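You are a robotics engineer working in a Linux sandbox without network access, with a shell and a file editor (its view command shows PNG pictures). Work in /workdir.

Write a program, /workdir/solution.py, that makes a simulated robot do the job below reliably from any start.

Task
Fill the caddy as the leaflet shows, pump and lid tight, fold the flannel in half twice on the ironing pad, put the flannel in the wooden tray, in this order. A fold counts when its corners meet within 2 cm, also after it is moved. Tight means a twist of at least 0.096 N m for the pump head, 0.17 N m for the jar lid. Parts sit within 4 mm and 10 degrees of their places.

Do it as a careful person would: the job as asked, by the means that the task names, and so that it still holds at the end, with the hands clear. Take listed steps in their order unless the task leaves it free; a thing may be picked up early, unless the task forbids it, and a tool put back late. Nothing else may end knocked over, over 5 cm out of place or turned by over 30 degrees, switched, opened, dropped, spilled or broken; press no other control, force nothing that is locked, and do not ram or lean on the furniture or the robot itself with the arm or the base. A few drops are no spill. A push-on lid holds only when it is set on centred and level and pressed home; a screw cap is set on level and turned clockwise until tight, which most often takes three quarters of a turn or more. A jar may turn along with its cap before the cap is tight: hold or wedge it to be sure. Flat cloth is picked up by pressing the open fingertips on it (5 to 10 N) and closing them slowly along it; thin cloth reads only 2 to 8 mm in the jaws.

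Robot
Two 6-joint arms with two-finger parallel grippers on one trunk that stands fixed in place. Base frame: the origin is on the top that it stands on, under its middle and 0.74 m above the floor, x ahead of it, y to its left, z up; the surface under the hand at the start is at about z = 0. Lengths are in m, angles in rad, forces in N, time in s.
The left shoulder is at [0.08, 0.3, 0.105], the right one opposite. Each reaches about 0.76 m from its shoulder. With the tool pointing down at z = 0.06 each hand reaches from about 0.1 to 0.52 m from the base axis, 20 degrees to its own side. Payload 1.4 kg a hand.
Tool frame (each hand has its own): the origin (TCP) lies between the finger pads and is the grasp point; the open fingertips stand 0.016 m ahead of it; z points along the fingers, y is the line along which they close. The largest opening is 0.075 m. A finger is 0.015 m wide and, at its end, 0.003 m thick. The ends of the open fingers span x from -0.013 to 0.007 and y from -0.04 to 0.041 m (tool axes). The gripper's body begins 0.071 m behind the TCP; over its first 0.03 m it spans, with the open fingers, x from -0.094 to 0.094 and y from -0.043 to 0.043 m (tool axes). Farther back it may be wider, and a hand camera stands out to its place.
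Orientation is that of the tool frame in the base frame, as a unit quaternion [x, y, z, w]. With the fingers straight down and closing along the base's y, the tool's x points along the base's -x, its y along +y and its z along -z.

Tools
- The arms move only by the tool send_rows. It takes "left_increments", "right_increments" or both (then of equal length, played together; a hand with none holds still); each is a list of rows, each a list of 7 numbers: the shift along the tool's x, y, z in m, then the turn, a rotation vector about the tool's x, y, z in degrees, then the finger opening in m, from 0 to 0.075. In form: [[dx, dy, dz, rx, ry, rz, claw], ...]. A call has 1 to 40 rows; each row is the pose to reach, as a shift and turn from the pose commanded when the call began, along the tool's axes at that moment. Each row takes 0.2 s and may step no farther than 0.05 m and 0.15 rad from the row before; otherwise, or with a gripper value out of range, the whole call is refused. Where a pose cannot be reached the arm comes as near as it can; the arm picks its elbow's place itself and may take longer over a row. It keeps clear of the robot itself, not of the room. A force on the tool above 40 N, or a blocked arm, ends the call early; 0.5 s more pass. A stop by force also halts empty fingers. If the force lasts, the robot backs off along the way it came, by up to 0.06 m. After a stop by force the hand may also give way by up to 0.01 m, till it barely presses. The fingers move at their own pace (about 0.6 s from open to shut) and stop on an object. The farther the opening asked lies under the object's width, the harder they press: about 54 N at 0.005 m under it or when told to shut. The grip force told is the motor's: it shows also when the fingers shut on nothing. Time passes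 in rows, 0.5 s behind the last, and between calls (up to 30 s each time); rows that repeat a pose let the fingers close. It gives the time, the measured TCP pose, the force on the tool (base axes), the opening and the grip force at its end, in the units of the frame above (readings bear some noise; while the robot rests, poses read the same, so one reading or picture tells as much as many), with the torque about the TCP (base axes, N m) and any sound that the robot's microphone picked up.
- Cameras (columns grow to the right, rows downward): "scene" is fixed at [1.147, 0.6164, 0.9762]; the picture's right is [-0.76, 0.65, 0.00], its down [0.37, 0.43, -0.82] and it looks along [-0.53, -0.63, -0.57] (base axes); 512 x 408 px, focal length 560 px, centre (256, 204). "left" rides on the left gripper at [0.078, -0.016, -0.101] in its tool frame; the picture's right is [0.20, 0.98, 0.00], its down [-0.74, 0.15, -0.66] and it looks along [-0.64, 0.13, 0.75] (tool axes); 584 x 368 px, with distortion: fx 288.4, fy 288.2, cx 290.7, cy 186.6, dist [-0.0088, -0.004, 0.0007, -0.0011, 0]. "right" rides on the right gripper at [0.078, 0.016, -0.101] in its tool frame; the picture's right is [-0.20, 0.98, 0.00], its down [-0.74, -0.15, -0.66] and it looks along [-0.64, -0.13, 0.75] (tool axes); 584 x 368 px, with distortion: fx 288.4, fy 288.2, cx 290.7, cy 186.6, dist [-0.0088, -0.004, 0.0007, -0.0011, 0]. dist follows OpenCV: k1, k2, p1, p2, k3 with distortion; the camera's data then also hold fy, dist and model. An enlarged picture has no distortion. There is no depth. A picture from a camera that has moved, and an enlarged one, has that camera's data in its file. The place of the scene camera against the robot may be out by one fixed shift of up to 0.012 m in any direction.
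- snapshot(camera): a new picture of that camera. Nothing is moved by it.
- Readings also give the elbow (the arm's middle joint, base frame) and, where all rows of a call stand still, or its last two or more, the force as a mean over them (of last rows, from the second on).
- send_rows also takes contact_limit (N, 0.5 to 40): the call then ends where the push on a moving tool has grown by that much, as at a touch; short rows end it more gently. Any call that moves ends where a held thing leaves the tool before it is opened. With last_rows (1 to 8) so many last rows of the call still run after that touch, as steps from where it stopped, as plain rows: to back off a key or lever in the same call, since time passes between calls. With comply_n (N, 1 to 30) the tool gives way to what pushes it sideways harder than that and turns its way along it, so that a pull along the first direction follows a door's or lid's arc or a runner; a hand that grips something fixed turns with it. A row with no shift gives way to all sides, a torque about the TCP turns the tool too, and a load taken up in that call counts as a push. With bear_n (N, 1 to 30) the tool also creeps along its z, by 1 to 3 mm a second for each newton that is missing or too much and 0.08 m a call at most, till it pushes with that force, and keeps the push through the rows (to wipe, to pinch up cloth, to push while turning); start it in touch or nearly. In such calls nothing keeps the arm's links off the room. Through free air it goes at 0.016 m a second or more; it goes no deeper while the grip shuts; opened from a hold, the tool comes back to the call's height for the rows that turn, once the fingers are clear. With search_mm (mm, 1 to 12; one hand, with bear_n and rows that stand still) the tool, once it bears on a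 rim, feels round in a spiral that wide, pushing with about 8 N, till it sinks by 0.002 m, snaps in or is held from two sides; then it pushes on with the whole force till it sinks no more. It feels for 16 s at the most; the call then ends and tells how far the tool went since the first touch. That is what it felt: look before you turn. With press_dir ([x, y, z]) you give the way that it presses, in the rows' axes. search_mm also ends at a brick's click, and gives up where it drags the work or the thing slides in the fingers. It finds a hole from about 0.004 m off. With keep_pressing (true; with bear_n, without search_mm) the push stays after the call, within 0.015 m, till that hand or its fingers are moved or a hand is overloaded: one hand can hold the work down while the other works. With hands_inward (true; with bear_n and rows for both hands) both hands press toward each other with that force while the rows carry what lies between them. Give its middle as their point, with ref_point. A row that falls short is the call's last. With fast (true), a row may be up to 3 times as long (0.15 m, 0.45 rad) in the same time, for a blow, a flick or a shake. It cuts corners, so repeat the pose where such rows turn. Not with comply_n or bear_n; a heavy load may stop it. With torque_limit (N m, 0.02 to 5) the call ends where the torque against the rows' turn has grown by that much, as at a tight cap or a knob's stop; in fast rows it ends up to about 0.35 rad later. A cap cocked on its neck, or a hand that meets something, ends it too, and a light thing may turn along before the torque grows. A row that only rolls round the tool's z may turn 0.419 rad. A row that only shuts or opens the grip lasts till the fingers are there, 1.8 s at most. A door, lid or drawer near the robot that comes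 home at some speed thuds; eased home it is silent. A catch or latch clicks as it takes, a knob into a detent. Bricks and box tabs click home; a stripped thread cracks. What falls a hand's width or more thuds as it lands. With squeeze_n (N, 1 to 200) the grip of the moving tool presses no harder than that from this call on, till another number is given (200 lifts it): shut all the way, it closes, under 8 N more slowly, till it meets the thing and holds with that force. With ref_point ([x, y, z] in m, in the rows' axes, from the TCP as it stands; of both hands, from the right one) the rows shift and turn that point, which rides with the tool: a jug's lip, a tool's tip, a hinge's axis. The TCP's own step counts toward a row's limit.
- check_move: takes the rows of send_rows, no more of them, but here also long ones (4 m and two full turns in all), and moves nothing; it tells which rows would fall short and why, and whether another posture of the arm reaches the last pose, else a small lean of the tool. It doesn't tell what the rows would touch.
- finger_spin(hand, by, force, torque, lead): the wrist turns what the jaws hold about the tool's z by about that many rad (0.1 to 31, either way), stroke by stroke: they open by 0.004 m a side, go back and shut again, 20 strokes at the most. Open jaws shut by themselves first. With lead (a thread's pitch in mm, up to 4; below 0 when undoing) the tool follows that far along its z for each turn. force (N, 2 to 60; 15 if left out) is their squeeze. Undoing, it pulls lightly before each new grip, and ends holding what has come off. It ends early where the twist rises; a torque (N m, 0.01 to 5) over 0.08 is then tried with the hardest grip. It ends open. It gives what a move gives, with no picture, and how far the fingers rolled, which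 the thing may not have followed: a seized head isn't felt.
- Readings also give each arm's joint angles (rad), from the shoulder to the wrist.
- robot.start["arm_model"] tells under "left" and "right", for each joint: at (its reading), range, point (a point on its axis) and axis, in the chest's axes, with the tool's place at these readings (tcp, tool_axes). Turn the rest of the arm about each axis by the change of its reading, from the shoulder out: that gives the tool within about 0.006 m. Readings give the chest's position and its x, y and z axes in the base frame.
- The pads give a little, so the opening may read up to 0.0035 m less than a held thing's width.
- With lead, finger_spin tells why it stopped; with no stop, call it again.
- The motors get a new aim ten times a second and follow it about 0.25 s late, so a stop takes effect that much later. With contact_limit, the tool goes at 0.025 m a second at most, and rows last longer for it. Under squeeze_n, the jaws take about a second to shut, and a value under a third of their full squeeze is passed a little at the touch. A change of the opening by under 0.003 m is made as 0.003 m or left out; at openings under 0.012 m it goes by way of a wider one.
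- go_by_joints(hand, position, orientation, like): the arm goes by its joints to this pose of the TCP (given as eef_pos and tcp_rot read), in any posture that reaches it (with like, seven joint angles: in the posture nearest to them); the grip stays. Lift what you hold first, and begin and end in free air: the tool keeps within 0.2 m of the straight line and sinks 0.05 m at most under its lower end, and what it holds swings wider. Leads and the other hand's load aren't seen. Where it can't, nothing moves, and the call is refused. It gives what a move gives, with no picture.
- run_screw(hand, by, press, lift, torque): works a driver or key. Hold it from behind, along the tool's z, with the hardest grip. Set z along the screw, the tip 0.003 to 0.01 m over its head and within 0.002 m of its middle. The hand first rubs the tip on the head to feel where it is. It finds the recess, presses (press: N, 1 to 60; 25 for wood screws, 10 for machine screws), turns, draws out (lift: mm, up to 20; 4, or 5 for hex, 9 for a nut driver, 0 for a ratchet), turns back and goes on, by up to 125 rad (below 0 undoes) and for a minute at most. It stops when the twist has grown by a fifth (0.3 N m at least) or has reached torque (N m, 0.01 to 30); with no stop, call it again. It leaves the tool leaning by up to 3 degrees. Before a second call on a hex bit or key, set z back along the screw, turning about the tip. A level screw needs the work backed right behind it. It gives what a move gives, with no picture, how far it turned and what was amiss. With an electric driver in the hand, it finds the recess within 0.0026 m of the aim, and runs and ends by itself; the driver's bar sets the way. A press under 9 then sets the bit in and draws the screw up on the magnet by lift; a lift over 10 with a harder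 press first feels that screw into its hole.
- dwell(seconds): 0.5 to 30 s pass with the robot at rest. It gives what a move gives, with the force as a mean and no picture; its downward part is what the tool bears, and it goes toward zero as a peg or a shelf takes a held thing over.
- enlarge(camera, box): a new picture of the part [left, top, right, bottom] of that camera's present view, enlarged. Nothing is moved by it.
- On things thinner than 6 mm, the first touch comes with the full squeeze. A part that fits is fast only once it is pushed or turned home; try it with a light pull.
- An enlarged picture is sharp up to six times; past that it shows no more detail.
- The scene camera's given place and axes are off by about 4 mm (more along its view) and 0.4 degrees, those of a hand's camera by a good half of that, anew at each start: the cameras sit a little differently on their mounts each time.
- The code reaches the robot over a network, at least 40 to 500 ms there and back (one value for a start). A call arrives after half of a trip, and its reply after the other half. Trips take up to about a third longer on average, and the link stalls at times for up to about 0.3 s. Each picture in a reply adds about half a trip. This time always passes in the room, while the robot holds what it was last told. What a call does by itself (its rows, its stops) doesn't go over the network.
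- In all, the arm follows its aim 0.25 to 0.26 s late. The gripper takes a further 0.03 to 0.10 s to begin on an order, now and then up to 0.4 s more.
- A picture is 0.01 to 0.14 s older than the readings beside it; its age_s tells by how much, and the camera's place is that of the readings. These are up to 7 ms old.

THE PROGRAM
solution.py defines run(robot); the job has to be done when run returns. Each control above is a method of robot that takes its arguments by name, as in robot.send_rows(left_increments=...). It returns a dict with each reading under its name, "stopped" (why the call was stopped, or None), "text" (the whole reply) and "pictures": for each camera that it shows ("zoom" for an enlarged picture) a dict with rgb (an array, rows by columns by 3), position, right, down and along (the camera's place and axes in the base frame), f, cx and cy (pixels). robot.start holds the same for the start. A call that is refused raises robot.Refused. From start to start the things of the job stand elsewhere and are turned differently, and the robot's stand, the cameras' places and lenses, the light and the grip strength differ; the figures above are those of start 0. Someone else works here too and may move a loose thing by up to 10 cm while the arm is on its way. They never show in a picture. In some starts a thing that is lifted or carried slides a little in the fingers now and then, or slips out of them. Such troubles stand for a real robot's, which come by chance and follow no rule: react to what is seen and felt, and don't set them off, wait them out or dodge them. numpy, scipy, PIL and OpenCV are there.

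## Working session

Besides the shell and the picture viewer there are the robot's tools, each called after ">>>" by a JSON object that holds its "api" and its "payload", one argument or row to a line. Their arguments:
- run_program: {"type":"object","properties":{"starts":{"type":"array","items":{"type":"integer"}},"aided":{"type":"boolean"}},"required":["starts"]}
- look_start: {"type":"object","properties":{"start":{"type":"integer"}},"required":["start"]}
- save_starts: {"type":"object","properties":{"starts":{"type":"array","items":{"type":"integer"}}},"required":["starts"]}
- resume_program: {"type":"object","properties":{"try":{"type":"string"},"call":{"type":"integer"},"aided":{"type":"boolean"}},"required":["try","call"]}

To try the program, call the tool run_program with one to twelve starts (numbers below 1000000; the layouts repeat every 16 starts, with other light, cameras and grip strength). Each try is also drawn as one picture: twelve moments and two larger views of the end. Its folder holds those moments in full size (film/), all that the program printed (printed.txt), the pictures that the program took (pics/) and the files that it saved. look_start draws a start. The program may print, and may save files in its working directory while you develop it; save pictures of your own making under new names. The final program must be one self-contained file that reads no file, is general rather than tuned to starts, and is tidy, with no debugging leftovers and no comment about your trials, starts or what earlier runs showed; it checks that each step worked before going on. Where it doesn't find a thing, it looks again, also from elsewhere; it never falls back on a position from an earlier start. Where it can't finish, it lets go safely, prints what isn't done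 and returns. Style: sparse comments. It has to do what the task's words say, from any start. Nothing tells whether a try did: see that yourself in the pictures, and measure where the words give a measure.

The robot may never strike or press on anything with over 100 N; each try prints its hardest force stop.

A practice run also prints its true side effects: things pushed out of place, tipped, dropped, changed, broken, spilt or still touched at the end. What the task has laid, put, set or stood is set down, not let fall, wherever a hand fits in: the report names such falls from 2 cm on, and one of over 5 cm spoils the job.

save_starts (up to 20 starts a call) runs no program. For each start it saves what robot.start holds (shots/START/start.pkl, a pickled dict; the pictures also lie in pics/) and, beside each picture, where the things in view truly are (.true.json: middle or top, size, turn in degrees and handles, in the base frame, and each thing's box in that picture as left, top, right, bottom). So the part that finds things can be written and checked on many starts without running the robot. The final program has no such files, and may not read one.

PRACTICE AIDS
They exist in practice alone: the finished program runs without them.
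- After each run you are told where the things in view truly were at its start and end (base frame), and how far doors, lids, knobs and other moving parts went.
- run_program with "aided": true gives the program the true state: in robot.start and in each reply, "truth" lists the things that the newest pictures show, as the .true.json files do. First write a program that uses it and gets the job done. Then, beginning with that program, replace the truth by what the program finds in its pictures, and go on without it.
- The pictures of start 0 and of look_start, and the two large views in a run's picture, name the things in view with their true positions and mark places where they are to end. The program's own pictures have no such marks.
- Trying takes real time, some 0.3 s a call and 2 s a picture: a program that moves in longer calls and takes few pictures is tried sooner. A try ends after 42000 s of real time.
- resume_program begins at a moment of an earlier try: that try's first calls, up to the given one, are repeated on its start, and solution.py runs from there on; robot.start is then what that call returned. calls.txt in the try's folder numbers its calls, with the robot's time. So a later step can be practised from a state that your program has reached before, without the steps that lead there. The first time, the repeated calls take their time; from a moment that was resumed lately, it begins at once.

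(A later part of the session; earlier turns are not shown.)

>>> {"api": "run_program", "payload": {
  "starts": [300,301,302,303,304,305,306,307,308,309,310,311]
}}

```text
start 300: the program ran to its end; ended at 978 s after 628 calls; force stops 0; side effects: none; picture: runs/052_start300/film.png
truly, at the start (base frame, m): dispenser bottle middle [0.296, -0.75, 0.049], turned 95.0 degrees; hand cream jar middle [0.277, -0.589, 0.021], turned 87.0 degrees; tealight holder middle [0.37, -0.695, 0.017], turned 90.0 degrees; red tealight middle [0.465, -0.555, 0.008], turned 90.0 degrees; amber glass shade middle [0.394, -0.552, 0.028], turned 97.0 degrees; soap dish middle [0.447, -0.75, 0.008], turned -168.0 degrees; slatted soap rest middle [0.285, -0.522, 0.008], turned 90.0 degrees; honey soap middle [0.45, -0.641, 0.011], turned 178.0 degrees; pump head middle [0.285, -0.668, 0.051], turned 82.0 degrees; jar lid middle [0.341, -0.822, 0.007], turned 100.0 degrees; flannel middle [0.309, -0.305, 0.025], its own corners [[0.464, -0.442, 0.026], [0.446, -0.161, 0.027], [0.163, -0.174, 0.025], [0.181, -0.455, 0.025]], 100% lying open; ironing pad top [0.31, -0.306, 0.022], turned 91.0 degrees; wooden tray top [0.226, 0.045, 0.005], turned 119.0 degrees; caddy leaflet middle [-0.034, -0.693, 0.133], turned 90.0 degrees; bamboo caddy middle [0.18, -0.665, 0.009], turned 90.0 degrees; pump block middle [0.279, -0.667, 0.027], turned 82.0 degrees
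truly, at the end (base frame, m): dispenser bottle middle [0.177, -0.764, 0.055], turned 100.0 degrees; hand cream jar middle [0.18, -0.698, 0.027], turned -50.0 degrees; tealight holder middle [0.179, -0.632, 0.023], turned 29.0 degrees; amber glass shade middle [0.178, -0.631, 0.06], turned 134.0 degrees; soap dish middle [0.181, -0.561, 0.014], turned 89.0 degrees; slatted soap rest middle [0.182, -0.56, 0.025], turned 89.0 degrees; honey soap middle [0.18, -0.561, 0.044], turned 89.0 degrees; pump head middle [0.183, -0.764, 0.088], turned 93.0 degrees; jar lid middle [0.18, -0.698, 0.045], turned 164.0 degrees; flannel middle [0.217, 0.072, 0.018], its own corners [[0.127, 0.088, 0.022], [0.13, 0.105, 0.02], [0.124, 0.094, 0.008], [0.135, 0.079, 0.032]], 27% lying open; ironing pad top [0.31, -0.306, 0.022], turned 91.0 degrees; wooden tray top [0.226, 0.045, 0.005], turned 119.0 degrees; ironing pad middle [0.31, -0.306, 0.011], turned 91.0 degrees; wooden tray middle [0.226, 0.045, 0.015], turned 119.0 degrees; pump block middle [0.279, -0.667, 0.027], turned 82.0 degrees; bamboo caddy middle [0.179, -0.663, 0.009], turned 90.0 degrees

start 301: the program ran to its end; ended at 897 s after 632 calls; force stops 0; side effects: none; picture: runs/052_start301/film.png
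truly, at the start (base frame, m): dispenser bottle middle [0.327, -0.731, 0.049], turned 75.0 degrees; hand cream jar middle [0.342, -0.544, 0.021], turned 77.0 degrees; tealight holder middle [0.42, -0.644, 0.017], turned 90.0 degrees; red tealight middle [0.459, -0.579, 0.008], turned 81.0 degrees; amber glass shade middle [0.416, -0.506, 0.028], turned 93.0 degrees; soap dish middle [0.513, -0.672, 0.008], turned 180.0 degrees; slatted soap rest middle [0.335, -0.472, 0.008], turned 90.0 degrees; honey soap middle [0.494, -0.478, 0.011], turned 160.0 degrees; pump head middle [0.348, -0.644, 0.051], turned 77.0 degrees; jar lid middle [0.429, -0.731, 0.007], turned 112.0 degrees; flannel middle [0.327, -0.246, 0.025], its own corners [[0.476, -0.388, 0.026], [0.469, -0.107, 0.027], [0.186, -0.109, 0.025], [0.193, -0.39, 0.025]], 100% lying open; ironing pad top [0.328, -0.247, 0.022], turned 89.0 degrees; wooden tray top [0.328, 0.091, 0.005], turned 60.0 degrees; bamboo caddy middle [0.23, -0.615, 0.009], turned 90.0 degrees; caddy leaflet middle [0.05, -0.693, 0.133], turned 94.0 degrees; pump block middle [0.342, -0.643, 0.027], turned 77.0 degrees
truly, at the end (base frame, m): dispenser bottle middle [0.228, -0.715, 0.055], turned 61.0 degrees; hand cream jar middle [0.228, -0.651, 0.027], turned 59.0 degrees; tealight holder middle [0.228, -0.582, 0.023], turned 31.0 degrees; amber glass shade middle [0.228, -0.583, 0.06], turned 54.0 degrees; soap dish middle [0.228, -0.511, 0.014], turned -90.0 degrees; slatted soap rest middle [0.227, -0.511, 0.025], turned 90.0 degrees; honey soap middle [0.227, -0.512, 0.044], turned 90.0 degrees; pump head middle [0.234, -0.714, 0.088], turned 92.0 degrees; jar lid middle [0.228, -0.651, 0.045], turned 149.0 degrees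; flannel middle [0.355, 0.126, 0.017], its own corners [[0.332, 0.221, 0.022], [0.337, 0.218, 0.016], [0.33, 0.212, 0.008], [0.331, 0.209, 0.031]], 28% lying open; ironing pad top [0.328, -0.247, 0.022], turned 89.0 degrees; wooden tray top [0.335, 0.104, 0.005], turned 59.0 degrees; ironing pad middle [0.328, -0.247, 0.011], turned 89.0 degrees; wooden tray middle [0.335, 0.104, 0.015], turned 59.0 degrees; bamboo caddy middle [0.229, -0.613, 0.009], turned 90.0 degrees; pump block middle [0.341, -0.639, 0.027], turned 77.0 degrees

start 302: the program ran to its end; ended at 1080 s after 619 calls; force stops 0; side effects: none; picture: runs/052_start302/film.png
truly, at the start (base frame, m): dispenser bottle middle [0.34, -0.752, 0.049], turned 106.0 degrees; hand cream jar middle [0.338, -0.577, 0.021], turned 111.0 degrees; tealight holder middle [0.423, -0.645, 0.017], turned 91.0 degrees; red tealight middle [0.419, -0.579, 0.008], turned 81.0 degrees; amber glass shade middle [0.466, -0.486, 0.028], turned 71.0 degrees; soap dish middle [0.498, -0.698, 0.008], turned 174.0 degrees; slatted soap rest middle [0.347, -0.487, 0.008], turned 115.0 degrees; honey soap middle [0.495, -0.581, 0.011], turned -172.0 degrees; pump head middle [0.347, -0.679, 0.051], turned 88.0 degrees; jar lid middle [0.422, -0.748, 0.007], turned 93.0 degrees; flannel middle [0.329, -0.242, 0.025], its own corners [[0.487, -0.376, 0.026], [0.465, -0.096, 0.027], [0.181, -0.113, 0.025], [0.203, -0.394, 0.025]], 100% lying open; ironing pad top [0.331, -0.243, 0.022], turned 92.0 degrees; wooden tray top [0.28, 0.1, 0.005], turned 70.0 degrees; bamboo caddy middle [0.23, -0.615, 0.009], turned 90.0 degrees; pump block middle [0.34, -0.679, 0.027], turned 88.0 degrees; caddy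 leaflet middle [-0.006, -0.641, 0.133], turned 83.0 degrees
truly, at the end (base frame, m): dispenser bottle middle [0.229, -0.713, 0.055], turned 69.0 degrees; hand cream jar middle [0.232, -0.645, 0.027], turned -6.0 degrees; tealight holder middle [0.23, -0.58, 0.023], turned 53.0 degrees; red tealight middle [0.23, -0.579, 0.04], turned -99.0 degrees; amber glass shade middle [0.229, -0.58, 0.06], turned -12.0 degrees; soap dish middle [0.232, -0.51, 0.014], turned -91.0 degrees; slatted soap rest middle [0.232, -0.509, 0.025], turned 90.0 degrees; honey soap middle [0.23, -0.509, 0.044], turned -92.0 degrees; pump head middle [0.235, -0.713, 0.088], turned 89.0 degrees; jar lid middle [0.232, -0.645, 0.045], turned -176.0 degrees; flannel middle [0.3, 0.131, 0.019], its own corners [[0.258, 0.213, 0.024], [0.266, 0.211, 0.018], [0.262, 0.212, 0.008], [0.255, 0.207, 0.031]], 26% lying open; ironing pad top [0.331, -0.245, 0.022], turned 92.0 degrees; wooden tray top [0.281, 0.101, 0.005], turned 71.0 degrees; ironing pad middle [0.331, -0.245, 0.011], turned 92.0 degrees; wooden tray middle [0.281, 0.101, 0.015], turned 71.0 degrees; bamboo caddy middle [0.231, -0.611, 0.009], turned 90.0 degrees

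start 303: the program ran to its end; ended at 13 s after 14 calls; force stops 0; side effects: none; picture: runs/052_start303/film.png
truly, at the start (base frame, m): dispenser bottle middle [0.281, -0.749, 0.049], turned 91.0 degrees; hand cream jar middle [0.273, -0.589, 0.021], turned 89.0 degrees; tealight holder middle [0.364, -0.697, 0.017], turned 86.0 degrees; red tealight middle [0.387, -0.636, 0.008], turned 89.0 degrees; amber glass shade middle [0.378, -0.568, 0.028], turned 98.0 degrees; soap dish middle [0.459, -0.74, 0.008], turned 177.0 degrees; slatted soap rest middle [0.284, -0.525, 0.008], turned 90.0 degrees; honey soap middle [0.449, -0.634, 0.011], turned -171.0 degrees; pump head middle [0.29, -0.666, 0.051], turned 91.0 degrees; jar lid middle [0.372, -0.81, 0.007], turned 58.0 degrees; flannel middle [0.299, -0.311, 0.025], its own corners [[0.455, -0.446, 0.026], [0.435, -0.166, 0.027], [0.152, -0.18, 0.025], [0.171, -0.461, 0.025]], 100% lying open; ironing pad top [0.3, -0.312, 0.022], turned 92.0 degrees; wooden tray top [0.211, 0.019, 0.005], turned 111.0 degrees; caddy leaflet middle [0.008, -0.746, 0.133], turned 91.0 degrees; bamboo caddy middle [0.18, -0.665, 0.009], turned 90.0 degrees; pump block middle [0.283, -0.666, 0.027], turned 91.0 degrees
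truly, at the end (base frame, m): dispenser bottle middle [0.281, -0.749, 0.049], turned 91.0 degrees; hand cream jar middle [0.273, -0.589, 0.021], turned 89.0 degrees; tealight holder middle [0.364, -0.697, 0.017], turned 86.0 degrees; red tealight middle [0.387, -0.636, 0.008], turned 89.0 degrees; amber glass shade middle [0.378, -0.568, 0.028], turned 98.0 degrees; soap dish middle [0.459, -0.74, 0.008], turned 177.0 degrees; slatted soap rest middle [0.284, -0.525, 0.008], turned 90.0 degrees; honey soap middle [0.449, -0.634, 0.011], turned -171.0 degrees; pump head middle [0.29, -0.666, 0.051], turned 91.0 degrees; jar lid middle [0.372, -0.81, 0.007], turned 58.0 degrees; flannel middle [0.299, -0.311, 0.025], its own corners [[0.455, -0.446, 0.026], [0.435, -0.166, 0.027], [0.152, -0.18, 0.025], [0.171, -0.461, 0.025]], 100% lying open; ironing pad top [0.3, -0.312, 0.022], turned 92.0 degrees; wooden tray top [0.211, 0.019, 0.005], turned 111.0 degrees; ironing pad middle [0.3, -0.312, 0.011], turned 92.0 degrees; wooden tray middle [0.211, 0.019, 0.015], turned 111.0 degrees; pump block middle [0.283, -0.666, 0.027], turned 91.0 degrees
Not done: the whole job (the caddy is not in sight).

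start 304: the program ran to its end; ended at 1368 s after 727 calls; force stops 5, the hardest at 42 N; side effects: wr pump block tipped; picture: runs/052_start304/film.png
truly, at the start (base frame, m): dispenser bottle middle [0.331, -0.718, 0.049], turned 115.0 degrees; hand cream jar middle [0.336, -0.536, 0.021], turned 95.0 degrees; tealight holder middle [0.423, -0.653, 0.017], turned 89.0 degrees; red tealight middle [0.422, -0.572, 0.008], turned 62.0 degrees; amber glass shade middle [0.423, -0.491, 0.028], turned 89.0 degrees; soap dish middle [0.496, -0.669, 0.008], turned -173.0 degrees; slatted soap rest middle [0.335, -0.472, 0.008], turned 90.0 degrees; honey soap middle [0.495, -0.511, 0.011], turned 171.0 degrees; pump head middle [0.351, -0.62, 0.051], turned 95.0 degrees; jar lid middle [0.415, -0.771, 0.007], turned 91.0 degrees; flannel middle [0.324, -0.249, 0.025], its own corners [[0.48, -0.384, 0.026], [0.459, -0.103, 0.027], [0.176, -0.119, 0.025], [0.197, -0.4, 0.025]], 100% lying open; ironing pad top [0.325, -0.25, 0.022], turned 92.0 degrees; wooden tray top [0.231, 0.061, 0.005], turned 82.0 degrees; bamboo caddy middle [0.23, -0.615, 0.009], turned 90.0 degrees; caddy leaflet middle [0.059, -0.654, 0.133], turned 90.0 degrees; pump block middle [0.344, -0.621, 0.027], turned 95.0 degrees
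truly, at the end (base frame, m): dispenser bottle middle [0.261, -0.73, 0.055], turned 78.0 degrees; hand cream jar middle [0.13, -0.579, 0.027], turned 170.0 degrees; tealight holder middle [0.181, -0.622, 0.023], turned -3.0 degrees; red tealight middle [0.42, -0.575, 0.008], turned 63.0 degrees; amber glass shade middle [0.181, -0.621, 0.06], turned 133.0 degrees; soap dish middle [0.381, -0.526, 0.016], turned -159.0 degrees; slatted soap rest middle [0.323, -0.529, 0.008], turned 102.0 degrees; honey soap middle [0.495, -0.511, 0.011], turned 171.0 degrees; pump head middle [0.266, -0.734, 0.088], turned 46.0 degrees; jar lid middle [0.415, -0.771, 0.007], turned 91.0 degrees; flannel middle [0.244, 0.093, 0.019], its own corners [[0.191, 0.168, 0.028], [0.19, 0.168, 0.012], [0.18, 0.135, 0.008], [0.192, 0.161, 0.045]], 27% lying open; ironing pad top [0.324, -0.254, 0.022], turned 92.0 degrees; wooden tray top [0.232, 0.062, 0.005], turned 82.0 degrees; ironing pad middle [0.324, -0.254, 0.011], turned 92.0 degrees; wooden tray middle [0.232, 0.062, 0.015], turned 82.0 degrees; bamboo caddy middle [0.199, -0.647, 0.009], turned 126.0 degrees
Not done: the jar (not found: jar).
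Not done: the lid (its base is missing).
Not done: the dish (the right hand finds no clear way).
Not done: the rest (its base is missing).
Not done: the tealight (not found: holder, jar).
Not done: the soap (its base is missing).

start 305: the program ran to its end; ended at 1033 s after 674 calls; force stops 0; side effects: none; picture: runs/052_start305/film.png
truly, at the start (base frame, m): dispenser bottle middle [0.283, -0.778, 0.049], turned 113.0 degrees; hand cream jar middle [0.275, -0.604, 0.021], turned 82.0 degrees; tealight holder middle [0.37, -0.695, 0.017], turned 90.0 degrees; red tealight middle [0.434, -0.636, 0.008], turned 73.0 degrees; amber glass shade middle [0.367, -0.556, 0.028], turned 75.0 degrees; soap dish middle [0.455, -0.785, 0.008], turned 179.0 degrees; slatted soap rest middle [0.285, -0.522, 0.008], turned 90.0 degrees; honey soap middle [0.448, -0.557, 0.011], turned -158.0 degrees; pump head middle [0.301, -0.697, 0.051], turned 98.0 degrees; jar lid middle [0.382, -0.774, 0.007], turned 91.0 degrees; flannel middle [0.297, -0.3, 0.025], its own corners [[0.462, -0.425, 0.026], [0.424, -0.146, 0.027], [0.142, -0.18, 0.025], [0.181, -0.459, 0.025]], 100% lying open; ironing pad top [0.299, -0.301, 0.022], turned 95.0 degrees; wooden tray top [0.23, 0.028, 0.005], turned 89.0 degrees; bamboo caddy middle [0.18, -0.665, 0.009], turned 90.0 degrees; caddy leaflet middle [-0.06, -0.607, 0.133], turned 81.0 degrees; pump block middle [0.295, -0.698, 0.027], turned 98.0 degrees
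truly, at the end (base frame, m): dispenser bottle middle [0.181, -0.777, 0.055], turned 128.0 degrees; hand cream jar middle [0.184, -0.71, 0.027], turned -157.0 degrees; tealight holder middle [0.184, -0.644, 0.023], turned -8.0 degrees; amber glass shade middle [0.183, -0.644, 0.06], turned 157.0 degrees; soap dish middle [0.185, -0.573, 0.014], turned -90.0 degrees; slatted soap rest middle [0.184, -0.572, 0.025], turned 90.0 degrees; honey soap middle [0.184, -0.572, 0.044], turned -91.0 degrees; pump head middle [0.187, -0.777, 0.088], turned 90.0 degrees; jar lid middle [0.184, -0.71, 0.045], turned 6.0 degrees; flannel middle [0.244, 0.065, 0.022], its own corners [[0.187, 0.137, 0.022], [0.189, 0.137, 0.016], [0.199, 0.136, 0.008], [0.191, 0.124, 0.035]], 25% lying open; ironing pad top [0.299, -0.302, 0.022], turned 96.0 degrees; wooden tray top [0.229, 0.037, 0.005], turned 89.0 degrees; ironing pad middle [0.299, -0.302, 0.011], turned 96.0 degrees; wooden tray middle [0.229, 0.037, 0.015], turned 89.0 degrees; bamboo caddy middle [0.183, -0.675, 0.009], turned 89.0 degrees; pump block middle [0.295, -0.696, 0.027], turned 98.0 degrees

start 306: the program ran to its end; ended at 933 s after 614 calls; force stops 0; side effects: none; picture: runs/052_start306/film.png
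truly, at the start (base frame, m): dispenser bottle middle [0.325, -0.729, 0.049], turned 102.0 degrees; hand cream jar middle [0.349, -0.558, 0.021], turned 85.0 degrees; tealight holder middle [0.42, -0.645, 0.017], turned 90.0 degrees; red tealight middle [0.42, -0.585, 0.008], turned 90.0 degrees; amber glass shade middle [0.433, -0.519, 0.028], turned 72.0 degrees; soap dish middle [0.504, -0.678, 0.008], turned 171.0 degrees; slatted soap rest middle [0.344, -0.487, 0.008], turned 85.0 degrees; honey soap middle [0.51, -0.549, 0.011], turned -178.0 degrees; pump head middle [0.345, -0.637, 0.051], turned 105.0 degrees; jar lid middle [0.416, -0.758, 0.007], turned 69.0 degrees; flannel middle [0.319, -0.263, 0.025], its own corners [[0.473, -0.4, 0.026], [0.458, -0.119, 0.027], [0.174, -0.13, 0.025], [0.19, -0.411, 0.025]], 100% lying open; ironing pad top [0.321, -0.264, 0.022], turned 91.0 degrees; wooden tray top [0.23, 0.053, 0.005], turned 79.0 degrees; bamboo caddy middle [0.23, -0.615, 0.009], turned 90.0 degrees; pump block middle [0.339, -0.638, 0.027], turned 105.0 degrees; caddy leaflet middle [-0.012, -0.643, 0.133], turned 91.0 degrees
truly, at the end (base frame, m): dispenser bottle middle [0.224, -0.706, 0.055], turned 89.0 degrees; hand cream jar middle [0.226, -0.64, 0.027], turned 75.0 degrees; tealight holder middle [0.225, -0.574, 0.023], turned 59.0 degrees; amber glass shade middle [0.225, -0.573, 0.06], turned 86.0 degrees; soap dish middle [0.226, -0.503, 0.014], turned -91.0 degrees; slatted soap rest middle [0.225, -0.503, 0.025], turned 89.0 degrees; honey soap middle [0.227, -0.504, 0.044], turned 90.0 degrees; pump head middle [0.23, -0.706, 0.088], turned 88.0 degrees; jar lid middle [0.226, -0.64, 0.045], turned 86.0 degrees; flannel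 middle [0.244, 0.085, 0.017], its own corners [[0.192, 0.162, 0.023], [0.195, 0.162, 0.017], [0.195, 0.155, 0.008], [0.2, 0.16, 0.031]], 27% lying open; ironing pad top [0.32, -0.265, 0.022], turned 91.0 degrees; wooden tray top [0.23, 0.054, 0.005], turned 79.0 degrees; ironing pad middle [0.32, -0.265, 0.011], turned 91.0 degrees; wooden tray middle [0.23, 0.054, 0.015], turned 79.0 degrees; bamboo caddy middle [0.225, -0.605, 0.009], turned 89.0 degrees; pump block middle [0.339, -0.637, 0.027], turned 105.0 degrees

start 307: the program ran to its end; ended at 1003 s after 617 calls; force stops 0; side effects: none; picture: runs/052_start307/film.png
truly, at the start (base frame, m): dispenser bottle middle [0.351, -0.719, 0.049], turned 86.0 degrees; hand cream jar middle [0.326, -0.539, 0.021], turned 94.0 degrees; tealight holder middle [0.42, -0.645, 0.017], turned 90.0 degrees; red tealight middle [0.42, -0.585, 0.008], turned 90.0 degrees; amber glass shade middle [0.429, -0.517, 0.028], turned 86.0 degrees; soap dish middle [0.497, -0.669, 0.008], turned 178.0 degrees; slatted soap rest middle [0.345, -0.467, 0.008], turned 88.0 degrees; honey soap middle [0.505, -0.552, 0.011], turned 168.0 degrees; pump head middle [0.342, -0.618, 0.051], turned 81.0 degrees; jar lid middle [0.448, -0.753, 0.007], turned 89.0 degrees; flannel middle [0.293, -0.262, 0.025], its own corners [[0.444, -0.402, 0.026], [0.434, -0.121, 0.027], [0.15, -0.127, 0.025], [0.16, -0.408, 0.025]], 100% lying open; ironing pad top [0.294, -0.263, 0.022], turned 90.0 degrees; wooden tray top [0.255, 0.064, 0.005], turned 81.0 degrees; bamboo caddy middle [0.23, -0.615, 0.009], turned 90.0 degrees; pump block middle [0.336, -0.617, 0.027], turned 81.0 degrees; caddy leaflet middle [-0.015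, -0.64, 0.133], turned 81.0 degrees
truly, at the end (base frame, m): dispenser bottle middle [0.225, -0.716, 0.055], turned 13.0 degrees; hand cream jar middle [0.227, -0.647, 0.027], turned -73.0 degrees; tealight holder middle [0.225, -0.581, 0.023], turned 67.0 degrees; amber glass shade middle [0.224, -0.581, 0.06], turned 63.0 degrees; soap dish middle [0.225, -0.51, 0.014], turned -91.0 degrees; slatted soap rest middle [0.225, -0.51, 0.025], turned 89.0 degrees; honey soap middle [0.224, -0.51, 0.044], turned 89.0 degrees; pump head middle [0.231, -0.716, 0.088], turned 91.0 degrees; jar lid middle [0.227, -0.647, 0.045], turned 107.0 degrees; flannel middle [0.263, 0.095, 0.019], its own corners [[0.195, 0.149, 0.021], [0.202, 0.162, 0.023], [0.213, 0.166, 0.008], [0.197, 0.152, 0.027]], 26% lying open; ironing pad top [0.294, -0.263, 0.022], turned 90.0 degrees; wooden tray top [0.255, 0.064, 0.005], turned 81.0 degrees; ironing pad middle [0.294, -0.263, 0.011], turned 90.0 degrees; wooden tray middle [0.255, 0.064, 0.015], turned 81.0 degrees; bamboo caddy middle [0.226, -0.612, 0.009], turned 90.0 degrees; pump block middle [0.336, -0.616, 0.027], turned 81.0 degrees

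start 308: the program ran to its end; ended at 902 s after 610 calls; force stops 0; side effects: none; picture: runs/052_start308/film.png
truly, at the start (base frame, m): dispenser bottle middle [0.33, -0.739, 0.049], turned 98.0 degrees; hand cream jar middle [0.321, -0.55, 0.021], turned 84.0 degrees; tealight holder middle [0.414, -0.646, 0.017], turned 94.0 degrees; red tealight middle [0.411, -0.562, 0.008], turned 96.0 degrees; amber glass shade middle [0.42, -0.48, 0.028], turned 79.0 degrees; soap dish middle [0.501, -0.695, 0.008], turned 161.0 degrees; slatted soap rest middle [0.335, -0.472, 0.008], turned 90.0 degrees; honey soap middle [0.505, -0.492, 0.011], turned -162.0 degrees; pump head middle [0.339, -0.631, 0.051], turned 87.0 degrees; jar lid middle [0.413, -0.769, 0.007], turned 82.0 degrees; flannel middle [0.31, -0.254, 0.025], its own corners [[0.457, -0.399, 0.026], [0.455, -0.118, 0.027], [0.172, -0.114, 0.025], [0.173, -0.396, 0.025]], 100% lying open; ironing pad top [0.311, -0.255, 0.022], turned 88.0 degrees; wooden tray top [0.363, 0.072, 0.005], turned 78.0 degrees; bamboo caddy middle [0.23, -0.615, 0.009], turned 90.0 degrees; caddy leaflet middle [0.022, -0.671, 0.133], turned 99.0 degrees; pump block middle [0.333, -0.63, 0.027], turned 87.0 degrees
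truly, at the end (base frame, m): dispenser bottle middle [0.227, -0.713, 0.055], turned 56.0 degrees; hand cream jar middle [0.23, -0.645, 0.027], turned -54.0 degrees; tealight holder middle [0.228, -0.579, 0.023], turned 19.0 degrees; red tealight middle [0.227, -0.58, 0.04], turned -85.0 degrees; amber glass shade middle [0.228, -0.578, 0.06], turned 78.0 degrees; soap dish middle [0.229, -0.511, 0.014], turned -90.0 degrees; slatted soap rest middle [0.228, -0.51, 0.025], turned 90.0 degrees; honey soap middle [0.228, -0.509, 0.044], turned 90.0 degrees; pump head middle [0.234, -0.713, 0.088], turned 90.0 degrees; jar lid middle [0.23, -0.645, 0.045], turned 129.0 degrees; flannel middle [0.377, 0.096, 0.021], its own corners [[0.339, 0.178, 0.027], [0.337, 0.175, 0.018], [0.336, 0.179, 0.008], [0.326, 0.161, 0.029]], 26% lying open; ironing pad top [0.311, -0.255, 0.022], turned 88.0 degrees; wooden tray top [0.363, 0.072, 0.005], turned 78.0 degrees; ironing pad middle [0.311, -0.255, 0.011], turned 88.0 degrees; wooden tray middle [0.363, 0.072, 0.015], turned 78.0 degrees; bamboo caddy middle [0.229, -0.61, 0.009], turned 90.0 degrees

start 309: the program ran to its end; ended at 1044 s after 626 calls; force stops 0; side effects: none; picture: runs/052_start309/film.png
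truly, at the start (base frame, m): dispenser bottle middle [0.344, -0.704, 0.049], turned 110.0 degrees; hand cream jar middle [0.33, -0.542, 0.021], turned 86.0 degrees; tealight holder middle [0.422, -0.648, 0.017], turned 89.0 degrees; red tealight middle [0.437, -0.567, 0.008], turned 52.0 degrees; amber glass shade middle [0.429, -0.47, 0.028], turned 73.0 degrees; soap dish middle [0.502, -0.695, 0.008], turned -170.0 degrees; slatted soap rest middle [0.338, -0.457, 0.008], turned 84.0 degrees; honey soap middle [0.513, -0.497, 0.011], turned 167.0 degrees; pump head middle [0.348, -0.619, 0.051], turned 93.0 degrees; jar lid middle [0.423, -0.746, 0.007], turned 97.0 degrees; flannel middle [0.309, -0.246, 0.025], its own corners [[0.465, -0.381, 0.026], [0.446, -0.101, 0.027], [0.162, -0.115, 0.025], [0.181, -0.396, 0.025]], 100% lying open; ironing pad top [0.31, -0.247, 0.022], turned 91.0 degrees; wooden tray top [0.295, 0.084, 0.005], turned 77.0 degrees; bamboo caddy middle [0.23, -0.615, 0.009], turned 90.0 degrees; pump block middle [0.342, -0.619, 0.027], turned 93.0 degrees; caddy leaflet middle [0.002, -0.656, 0.133], turned 100.0 degrees
truly, at the end (base frame, m): dispenser bottle middle [0.228, -0.711, 0.055], turned 113.0 degrees; hand cream jar middle [0.229, -0.645, 0.027], turned 23.0 degrees; tealight holder middle [0.228, -0.579, 0.023], turned 66.0 degrees; amber glass shade middle [0.227, -0.578, 0.06], turned 111.0 degrees; soap dish middle [0.227, -0.507, 0.014], turned -90.0 degrees; slatted soap rest middle [0.227, -0.508, 0.025], turned 90.0 degrees; honey soap middle [0.226, -0.507, 0.044], turned 89.0 degrees; pump head middle [0.234, -0.71, 0.088], turned 95.0 degrees; jar lid middle [0.229, -0.645, 0.045], turned 72.0 degrees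; flannel middle [0.312, 0.114, 0.021], its own corners [[0.266, 0.191, 0.024], [0.269, 0.193, 0.019], [0.265, 0.194, 0.008], [0.261, 0.181, 0.031]], 26% lying open; ironing pad top [0.31, -0.247, 0.022], turned 91.0 degrees; wooden tray top [0.295, 0.086, 0.005], turned 77.0 degrees; ironing pad middle [0.31, -0.247, 0.011], turned 91.0 degrees; wooden tray middle [0.295, 0.086, 0.015], turned 77.0 degrees; bamboo caddy middle [0.229, -0.61, 0.009], turned 90.0 degrees; pump block middle [0.342, -0.619, 0.027], turned 93.0 degrees

start 310: the program ran to its end; ended at 1216 s after 722 calls; force stops 0; side effects: none; picture: runs/052_start310/film.png
truly, at the start (base frame, m): dispenser bottle middle [0.325, -0.703, 0.049], turned 98.0 degrees; hand cream jar middle [0.335, -0.545, 0.021], turned 90.0 degrees; tealight holder middle [0.416, -0.648, 0.017], turned 94.0 degrees; red tealight middle [0.46, -0.57, 0.008], turned 87.0 degrees; amber glass shade middle [0.431, -0.503, 0.028], turned 94.0 degrees; soap dish middle [0.505, -0.705, 0.008], turned -176.0 degrees; slatted soap rest middle [0.351, -0.48, 0.008], turned 89.0 degrees; honey soap middle [0.505, -0.487, 0.011], turned -163.0 degrees; pump head middle [0.327, -0.621, 0.051], turned 89.0 degrees; jar lid middle [0.415, -0.758, 0.007], turned 102.0 degrees; flannel middle [0.305, -0.259, 0.025], its own corners [[0.457, -0.4, 0.026], [0.447, -0.119, 0.027], [0.163, -0.124, 0.025], [0.173, -0.405, 0.025]], 100% lying open; ironing pad top [0.307, -0.261, 0.022], turned 90.0 degrees; wooden tray top [0.304, 0.09, 0.005], turned 118.0 degrees; bamboo caddy middle [0.23, -0.615, 0.009], turned 90.0 degrees; pump block middle [0.321, -0.621, 0.027], turned 89.0 degrees; caddy leaflet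 middle [0.065, -0.688, 0.133], turned 89.0 degrees
truly, at the end (base frame, m): dispenser bottle middle [0.228, -0.715, 0.055], turned 106.0 degrees; hand cream jar middle [0.226, -0.649, 0.027], turned 76.0 degrees; tealight holder middle [0.226, -0.583, 0.023], turned -76.0 degrees; amber glass shade middle [0.226, -0.582, 0.06], turned -91.0 degrees; soap dish middle [0.227, -0.514, 0.014], turned 89.0 degrees; slatted soap rest middle [0.226, -0.514, 0.025], turned 89.0 degrees; honey soap middle [0.225, -0.515, 0.044], turned 89.0 degrees; pump head middle [0.234, -0.715, 0.088], turned 87.0 degrees; jar lid middle [0.226, -0.649, 0.045], turned 90.0 degrees; flannel middle [0.302, 0.124, 0.018], its own corners [[0.21, 0.151, 0.025], [0.215, 0.156, 0.019], [0.215, 0.153, 0.008], [0.219, 0.141, 0.033]], 27% lying open; ironing pad top [0.307, -0.261, 0.022], turned 90.0 degrees; wooden tray top [0.303, 0.091, 0.005], turned 118.0 degrees; ironing pad middle [0.307, -0.261, 0.011], turned 90.0 degrees; wooden tray middle [0.303, 0.091, 0.015], turned 118.0 degrees; bamboo caddy middle [0.227, -0.614, 0.009], turned 90.0 degrees; pump block middle [0.32, -0.621, 0.027], turned 88.0 degrees

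start 311: the program ran to its end; ended at 1139 s after 618 calls; force stops 0; side effects: none; picture: runs/052_start311/film.png
truly, at the start (base frame, m): dispenser bottle middle [0.333, -0.716, 0.049], turned 86.0 degrees; hand cream jar middle [0.352, -0.552, 0.021], turned 91.0 degrees; tealight holder middle [0.409, -0.647, 0.017], turned 85.0 degrees; red tealight middle [0.414, -0.581, 0.008], turned 95.0 degrees; amber glass shade middle [0.431, -0.51, 0.028], turned 100.0 degrees; soap dish middle [0.496, -0.726, 0.008], turned 179.0 degrees; slatted soap rest middle [0.351, -0.488, 0.008], turned 92.0 degrees; honey soap middle [0.514, -0.53, 0.011], turned 173.0 degrees; pump head middle [0.327, -0.627, 0.051], turned 90.0 degrees; jar lid middle [0.41, -0.717, 0.007], turned 90.0 degrees; flannel middle [0.294, -0.261, 0.025], its own corners [[0.449, -0.398, 0.026], [0.432, -0.117, 0.027], [0.149, -0.129, 0.025], [0.165, -0.41, 0.025]], 100% lying open; ironing pad top [0.295, -0.262, 0.022], turned 91.0 degrees; wooden tray top [0.348, 0.072, 0.005], turned 123.0 degrees; bamboo caddy middle [0.23, -0.615, 0.009], turned 90.0 degrees; pump block middle [0.321, -0.627, 0.027], turned 90.0 degrees; caddy leaflet middle [0.011, -0.652, 0.133], turned 90.0 degrees
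truly, at the end (base frame, m): dispenser bottle middle [0.228, -0.715, 0.055], turned 54.0 degrees; hand cream jar middle [0.229, -0.648, 0.027], turned 102.0 degrees; tealight holder middle [0.227, -0.582, 0.023], turned 24.0 degrees; amber glass shade middle [0.226, -0.581, 0.06], turned 74.0 degrees; soap dish middle [0.226, -0.511, 0.014], turned -90.0 degrees; slatted soap rest middle [0.226, -0.511, 0.025], turned 90.0 degrees; honey soap middle [0.224, -0.511, 0.044], turned 90.0 degrees; pump head middle [0.234, -0.715, 0.088], turned 86.0 degrees; jar lid middle [0.229, -0.648, 0.045], turned 128.0 degrees; flannel middle [0.291, -0.216, 0.028], its own corners [[0.23, -0.352, 0.031], [0.22, -0.089, 0.043], [0.219, -0.088, 0.024], [0.239, -0.366, 0.025]], 52% lying open; ironing pad top [0.295, -0.262, 0.022], turned 91.0 degrees; wooden tray top [0.348, 0.072, 0.005], turned 123.0 degrees; ironing pad middle [0.295, -0.262, 0.011], turned 91.0 degrees; wooden tray middle [0.348, 0.072, 0.015], turned 123.0 degrees; bamboo caddy middle [0.228, -0.613, 0.009], turned 90.0 degrees; pump block middle [0.32, -0.627, 0.027], turned 90.0 degrees
Not done: the flannel (the right hand finds no clear way).
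Not done: clearing the hands (the right hand finds no clear way).
```

```bash
cd /workdir; cp solution.py dev/tidy_052.py; cp -r src src_bak_052; ls runs/052_start303 runs/052_start303/pics; cat runs/052_start303/calls.txt | cut -c1-200; cat src/p6_eyes.py
```

```text
runs/052_start303:
calls.txt
film
film.png
pics
printed.txt
solution.py

runs/052_start303/pics:
000_left.json
000_left.png
000_right.json
000_right.png
000_scene.json
000_scene.png
001_zoom.json
001_zoom.png
002_scene.json
002_scene.png
003_zoom.json
003_zoom.png
004_scene.json
004_scene.png
005_zoom.json
005_zoom.png
006_scene.json
006_scene.png
007_zoom.json
007_zoom.png
008_scene.json
008_scene.png
009_zoom.json
009_zoom.png
010_scene.json
010_scene.png
011_zoom.json
011_zoom.png
012_scene.json
012_scene.png
1 0.9 s enlarge
2 1.5 s snapshot
3 2.1 s enlarge
4 2.7 s snapshot
5 3.4 s enlarge
6 4.0 s snapshot
7 4.6 s enlarge
8 5.1 s snapshot
9 6.0 s enlarge
10 6.5 s snapshot
11 7.2 s enlarge
12 7.7 s snapshot
13 9.8 s send_rows
14 12.8 s send_rows
# ---------------------------------------------------------------- looking

# In the leaflet's order; mm and N. A part sinks into its base by depth, the last stretch (rim) as a close fit.
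# The fingertips hold it at grip over its foot. A cap's seat is where its thread begins.
Part = namedtuple('Part', 'base seat depth rim grip widths squeeze')
PARTS = {
    'bottle': Part('caddy', (0, WELLS[0], 6), 12, 12, 40, [50], 200),
    'pump': Part('bottle', (0, 0, 92), 53, 6, 4, [30.6], 200),
    'jar': Part('caddy', (0, WELLS[1], 6), 12, 12, 18, [50], 200),
    'lid': Part('jar', (0, 0, 37.5), 4.5, 4.5, 3.5, [52], 200),
    'holder': Part('caddy', (0, WELLS[2], 6), 12, 12, 17, [50], 200),
    'dish': Part('caddy', (0, 101.7, 6), 7, 7, 10.3, [55], 200),
    'rest': Part('dish', (0, 0, 10.5), 5.5, 5.5, 9.5, [45], 200),
    'tealight': Part('holder', (0, 0, 26), 7, 7, 11.3, [38], 12),
    'soap': Part('rest', (0, 0, 16), 0, 0, 4, [42, 65], 15),
    'shade': Part('holder', (0, 0, 27), 14, 6, 26, [51], 25)}
LOOSE = ['bottle', 'lid', 'dish', 'rest', 'holder', 'tealight', 'jar', 'soap', 'block', 'shade']
SURE = 0.55


def seat_of(name):
    """The part's place in its base's frame."""
    return shift(np.array(PARTS[name].seat) * MM) @ turn(Z, 90 * DEG * (name == 'dish'))


class Eyes:
    """Takes pictures and keeps the map up to date with them."""

    def __init__(self, robot, world):
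        self.robot, self.world, self.leaflet_seen = robot, world, False
        self.whole = View(robot.start['pictures']['scene'], 'scene')
        world.set('scene', self.whole.T, spread(8, 0.4))

    def zoom(self, points):
        self.whole.T = self.world['scene']
        uv = self.whole.project(np.array(points))
        half = max((np.ptp(uv, axis=0) / self.whole.size).max(), 1 / 6) * self.whole.size / 2
        half = np.minimum(half, self.whole.size / 2)
        middle = np.clip((uv.min(0) + uv.max(0)) / 2, half, self.whole.size - half)
        reply = self.robot.enlarge(camera='scene', box=np.r_[middle - half, middle + half].tolist())
        return View(reply['pictures']['zoom'], 'scene')

    def around(self, T, reach, height=0.06):
        return self.zoom(place_of(T) + [[x, y, z] for x in (-reach, reach) for y in (-reach, reach) for z in (0, height)])

    def scene(self):
        return View(self.robot.snapshot(camera='scene')['pictures']['scene'], 'scene')

    def bench(self):
        """The caddy and the parts in front of it."""
        middle = place_of(self.world['caddy']) * [1, 1, 0]
        points = [place_of(self.world[name]) for name in LOOSE if name in self.world.things]
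        if len(points) < len(LOOSE):
            points += [middle + (0.29, y, 0) for y in (-0.15, 0.15)]
        points += [middle + (0, y, 0) for y in (-0.1, 0.1)]
        return self.zoom([p + corner for p in points for corner in ((0.05, 0.05, 0), (0.05, -0.05, 0), (-0.05, 0.05, 0.06),
                                                                    (-0.05, -0.05, 0.06))])

    def hand(self, arm):
        picture = self.robot.snapshot(camera=arm.name)['pictures'][arm.name]
        arm.read(lens_pose(picture) @ inv(arm.mount))
        return View(picture, arm.lens)

    @staticmethod
    def agreement(views, names):
        """The share of the visible edge points of these things that lie on edges, and how much of them is visible."""
        matches = [view.match[name] for view in views for name in names if name in view.match]
        count = sum(map(len, matches))
        return sum(m.sum() for m in matches) / max(count, 1), count / sum(len(SHAPES[name].points) for name in names)

    def fit(self, views):
        """Fits the map to the views; where a hand's camera isn't where it was expected, finds it first."""
        world, state = self.world, self.world.state()
        world.fit(views)
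        for arm in world.arms.values():
            for view in views:
                fixed = [name for name in world.things if name not in (arm.held, 'leaflet')]
                if view.camera == arm.lens and self.agreement([view], fixed)[0] < 0.55:
                    merit = self.agreement([view], fixed)[0]
                    world.restore(state)
                    world.loosen(arm.name + ' play', spread(2, 0.7))
                    world.fit(views, world.align(view))
                    if self.agreement([view], fixed)[0] < merit + 0.05:
                        world.restore(state)
                        world.fit(views)

    def look(self, views, touched=None):
        """Updates the map, doubting most what was just touched; returns the things that were moved on the table."""
        world, moved = self.world, []
        if touched == 'caddy':
            world.loosen(touched, spread((2, 2, 0), (0, 0, 0.7)))
        for name in world.things:
            world.loosen(name, spread(0.7, 1) if world.parent[name] in world.arms else spread((0.1, 0.1, 0), (0, 0, 0.05)))
        before = world.state()
        self.fit(views)
        for name in world.things:
            was, parent, (share, seen) = world.value[name], world.parent[name], self.agreement(views, [name])
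            pressed = touched and parent in world.arms
            if parent in world.arms and seen > 0.12 and share < (0.62 if pressed else 0.9):
                guesses = self.slides(name, views, *((1.5, 15) if pressed else (9, 4)))
            elif not parent and (name != 'leaflet' or 'caddy' in moved) and self.missed(views, name):
                guesses = self.shifts(name, views)
            elif name == touched and parent and seen > 0.1 and share < 0.85:
                guesses = self.perches(name, views)
            elif name == 'caddy' and seen > 0.1 and share < (0.8 if touched else 0.65):
                guesses = [world.search_table(name, views, world[name], 0.025, 0.12)[0]]
            else:
                continue
            for T in guesses:
                world.restore(before)
                world.set(name, T, spread(1.5, 2) if parent else spread((3, 3, 0.03), (0.02, 0.02, 4)), parent)
                trial = world.state()
                self.fit(views)
                now, shown = self.agreement(views, [name])
                if now * min(1.3 * shown / seen, 1) > max(share + (0.24 if pressed else 0.08), 0.5):
                    before, share = trial, now
            if guesses:
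                world.restore(before)
                self.fit(views)
                if not parent and norm(between(was, world.value[name]) * np.repeat((1, 0.02), 3)) > 4 * MM:
                    moved.append(name)
        return moved

    def missed(self, views, name):
        """Whether the views ought to show the thing and don't."""
        bar = 0.7 if name in ('pad', 'tray') else 0.45
        limits = [(bar, 0.15) if view.camera == 'scene' else (0.3, 0.35) for view in views]
        found = [self.agreement([view], [name]) for view in views]
        return self.agreement(views, [name])[0] < bar and any(
            share < most and seen > least for (share, seen), (most, least) in zip(found, limits))

    def shifts(self, name, views):
        """Where a thing that was moved on the table may be now."""
        world, swing = self.world, 0.5 if name in ('flannel', 'caddy', 'leaflet') else np.pi
        return [world.search_table(name, views, world[name], reach, swing)[0] for reach in (0.02, 0.12)]

    def perches(self, name, views):
        """Where a part may have stayed on its base's rim, level or leaning with one edge down in its seat."""
        world, T, rim = self.world, self.world[name], PARTS[name].rim * MM
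        twists = RANDOM.normal(size=(1500, 6)) * (2 * MM, 2 * MM, 0, 3 * DEG, 3 * DEG, 2 * DEG)
        radius, ways = PARTS[name].widths[0] * MM / 2, turn(Z, RANDOM.uniform(0, 7, 1500))[:, :3, 0]
        spans = RANDOM.uniform(1.1, 2, (1500, 1)) * radius
        leans = shift((spans - radius) * ways) @ small(np.c_[0 * ways, np.cross(Z, ways) * np.arctan(rim / spans)])
        guesses = np.vstack([raised(T, RANDOM.uniform(0, rim, 1500)) @ small(twists), T @ leans @ shift(-radius * ways)])
        T = world.search(name, views, guesses, np.repeat((0.7 * MM, DEG), 3))[0]
        return [inv(world[world.parent[name]]) @ T] * int(T[2, 3] > world[name][2, 3] + 1.5 * MM)

    def slides(self, name, views, slide, pivot):
        """Other poses in the hand that the views allow, in case the part has slid (mm) or pivoted (degrees) between the fingers."""
        world, shape = self.world, SHAPES[name]
        draws = RANDOM.normal(size=(3000, 3)) * (np.arange(3000) > 0)[:, None]
        twists = draws[:, [0, 0, 1, 0, 2, 0]] * (slide * MM, 0, slide * MM, 0, pivot * DEG, 0)
        poses = shift(TIP) @ small(twists) @ shift(-TIP) @ world.value[name]
        index = slice(None, None, max(1, len(shape.points) // 100))
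        merit = sum(view.edge_evidence(shape, inv(view.T) @ world[world.parent[name]] @ poses, 1, index) for view in views)
        merit -= 0.03 * (draws[:, :2] ** 2).sum(1)
        marks, least, found = carry(poses, shape.points[index][::10]), merit[0] - 0.05, [0]
        while len(found) < 4:
            merit[norm(marks - marks[found[-1]], axis=-1).mean(1) < 3.5 * MM] = -np.inf
            if merit.max() < least:
                break
            found.append(merit.argmax())
        return list(poses[found[1:]])

    def find(self, name, views, about, reach, swing=np.pi, sure=SURE):
        T, merit = self.world.search_table(name, views, about, reach, swing)
        if merit > sure:
            self.world.set(name, T, ON_TABLE)
        return merit > sure

    def find_nozzle(self, views):
        """The pump may have lagged behind the fingers; its chrome nozzle shows as streaks along its axis."""
        self.look(views)
        poses, merit = self.world['pump'] @ turn(Z, np.arange(-10, 34, 2) * DEG), 0
        axis = carry(poses, np.arange(11, 28)[:, None] * MM * X + 35.5 * MM * Z)
        for view in views:
            side = unit(np.cross(poses[:, :3, 0], axis[:, 8] - place_of(view.T)))
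            uv = view.project(axis[:, :, None] + side[:, None, None] * np.arange(-9, 10)[:, None] * MM / 2)
            strip = cv2.remap(view.image, uv.reshape(len(poses), -1, 2).astype(np.float32), None, cv2.INTER_LINEAR)
            strip, shown = strip.reshape(*uv.shape[:-1], 3), view.shows(uv)[:, 1:-1, 1:-1, None]
            across, along = (shown * slope / (norm(slope, axis=-1, keepdims=True) + 0.1) for slope in (
                strip[:, 1:-1, 2:] - strip[:, 1:-1, :-2], (strip[:, 2:, 1:-1] - strip[:, :-2, 1:-1]) / 2))
            merit += (norm(across.mean(1), axis=-1) - 0.7 * norm(along, axis=-1).mean(1)).mean(1)
        self.world.put('pump', poses[merit.argmax()], spread(0.5, (0.3, 0.3, 1)), 'bottle')

    def find_fingers(self, arm, view):
        """Learns from the open fingers how the hand's camera sits on its mount."""
        world = self.world
        fingers, sd = inv(world.value[arm.lens]) @ arm.fingers(np.eye(4), arm.width), np.diag(LENS_DOUBT) ** 0.5

        def rate(twists, blur):
            back = inv(small(twists))
            return sum(view.edge_evidence(FINGER_EDGES, back @ T, blur, slice(None)) for T in fingers) - 0.01 * ((twists / sd) ** 2).sum(1)

        def step(twists, scale):
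            return twists + RANDOM.normal(size=twists.shape) * sd * scale / 3

        twist = anneal(rate, RANDOM.normal(size=(1500, 6)) * sd * [1.5, 1.5, 1.5, 0, 0, 0], step)[0]
        world.value[arm.lens] = world.value[arm.lens] @ small(twist)

    def find_caddy(self):
        world = self.world
        for reach in (0.25, 0.25, 0.4, 0.4, 0.6, 0.6):
            T = world.search_table('caddy', [self.whole], shift([0.25, -0.55, 0]), reach)[0]
            close = self.around(T, 0.16, 0.02)
            guesses = T @ turn(Z, np.pi * (np.arange(200) % 2)) @ small(RANDOM.normal(size=(200, 6)) * [3, 3, 0, 0, 0, 10] * MM)
            T, merit = world.search('caddy', [close], guesses, (4 * MM, 4 * MM, 0, 0, 0, 0.02))
            if merit > 0.4:
                world.set('caddy', T, ON_TABLE)
                world.fit([self.whole, close])
                return
            self.whole = self.scene()
        raise Trouble('the caddy is not in sight')

    def find_furniture(self, *views):
        world, anywhere = self.world, shift([0.25, -0.1, 0])
        if 'flannel' not in world.things:
            self.find('flannel', views[:1], anywhere, 0.5, 0.5)
        if 'pad' not in world.things and 'flannel' in world.things:
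            self.find('pad', views[:1], world['flannel'], 0.04, 0.2, 0.3)
        if 'tray' not in world.things:
            self.find('tray', views[:1], anywhere, 0.5)
        if not self.leaflet_seen:
            behind = world['caddy'] @ shift(-0.17 * X)
            self.leaflet_seen = self.find('leaflet', views, behind @ shift(-0.03 * X), 0.16, 0.4, SURE * len(views) ** 0.5)
            if not self.leaflet_seen:
                world.set('leaflet', behind, ON_TABLE)

    def find_parts(self, views):
        world = self.world
        for name in LOOSE:
            if name not in world.things:
                self.find(name, views, shift(0.1 * X) @ world['caddy'], 0.35, sure=SURE * len(views) ** 0.5)
        if 'block' in world.things and 'pump' not in world.things:
            ahead = wrap(yaw_of(world['block']), np.pi / 2) - yaw_of(world['block'])
            world.set('pump', shift(54 * MM * Z) @ turn(Z, ahead), spread(0.7, (0.3, 0.3, 3)), 'block')

    def forget_doubtful(self, views):
        for name in LOOSE:
            if name in self.world.things and any(share < 0.42 and seen > 0.2 for share, seen in (
                    self.agreement([view], [name]) for view in views)):
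                self.world.forget(name)
```

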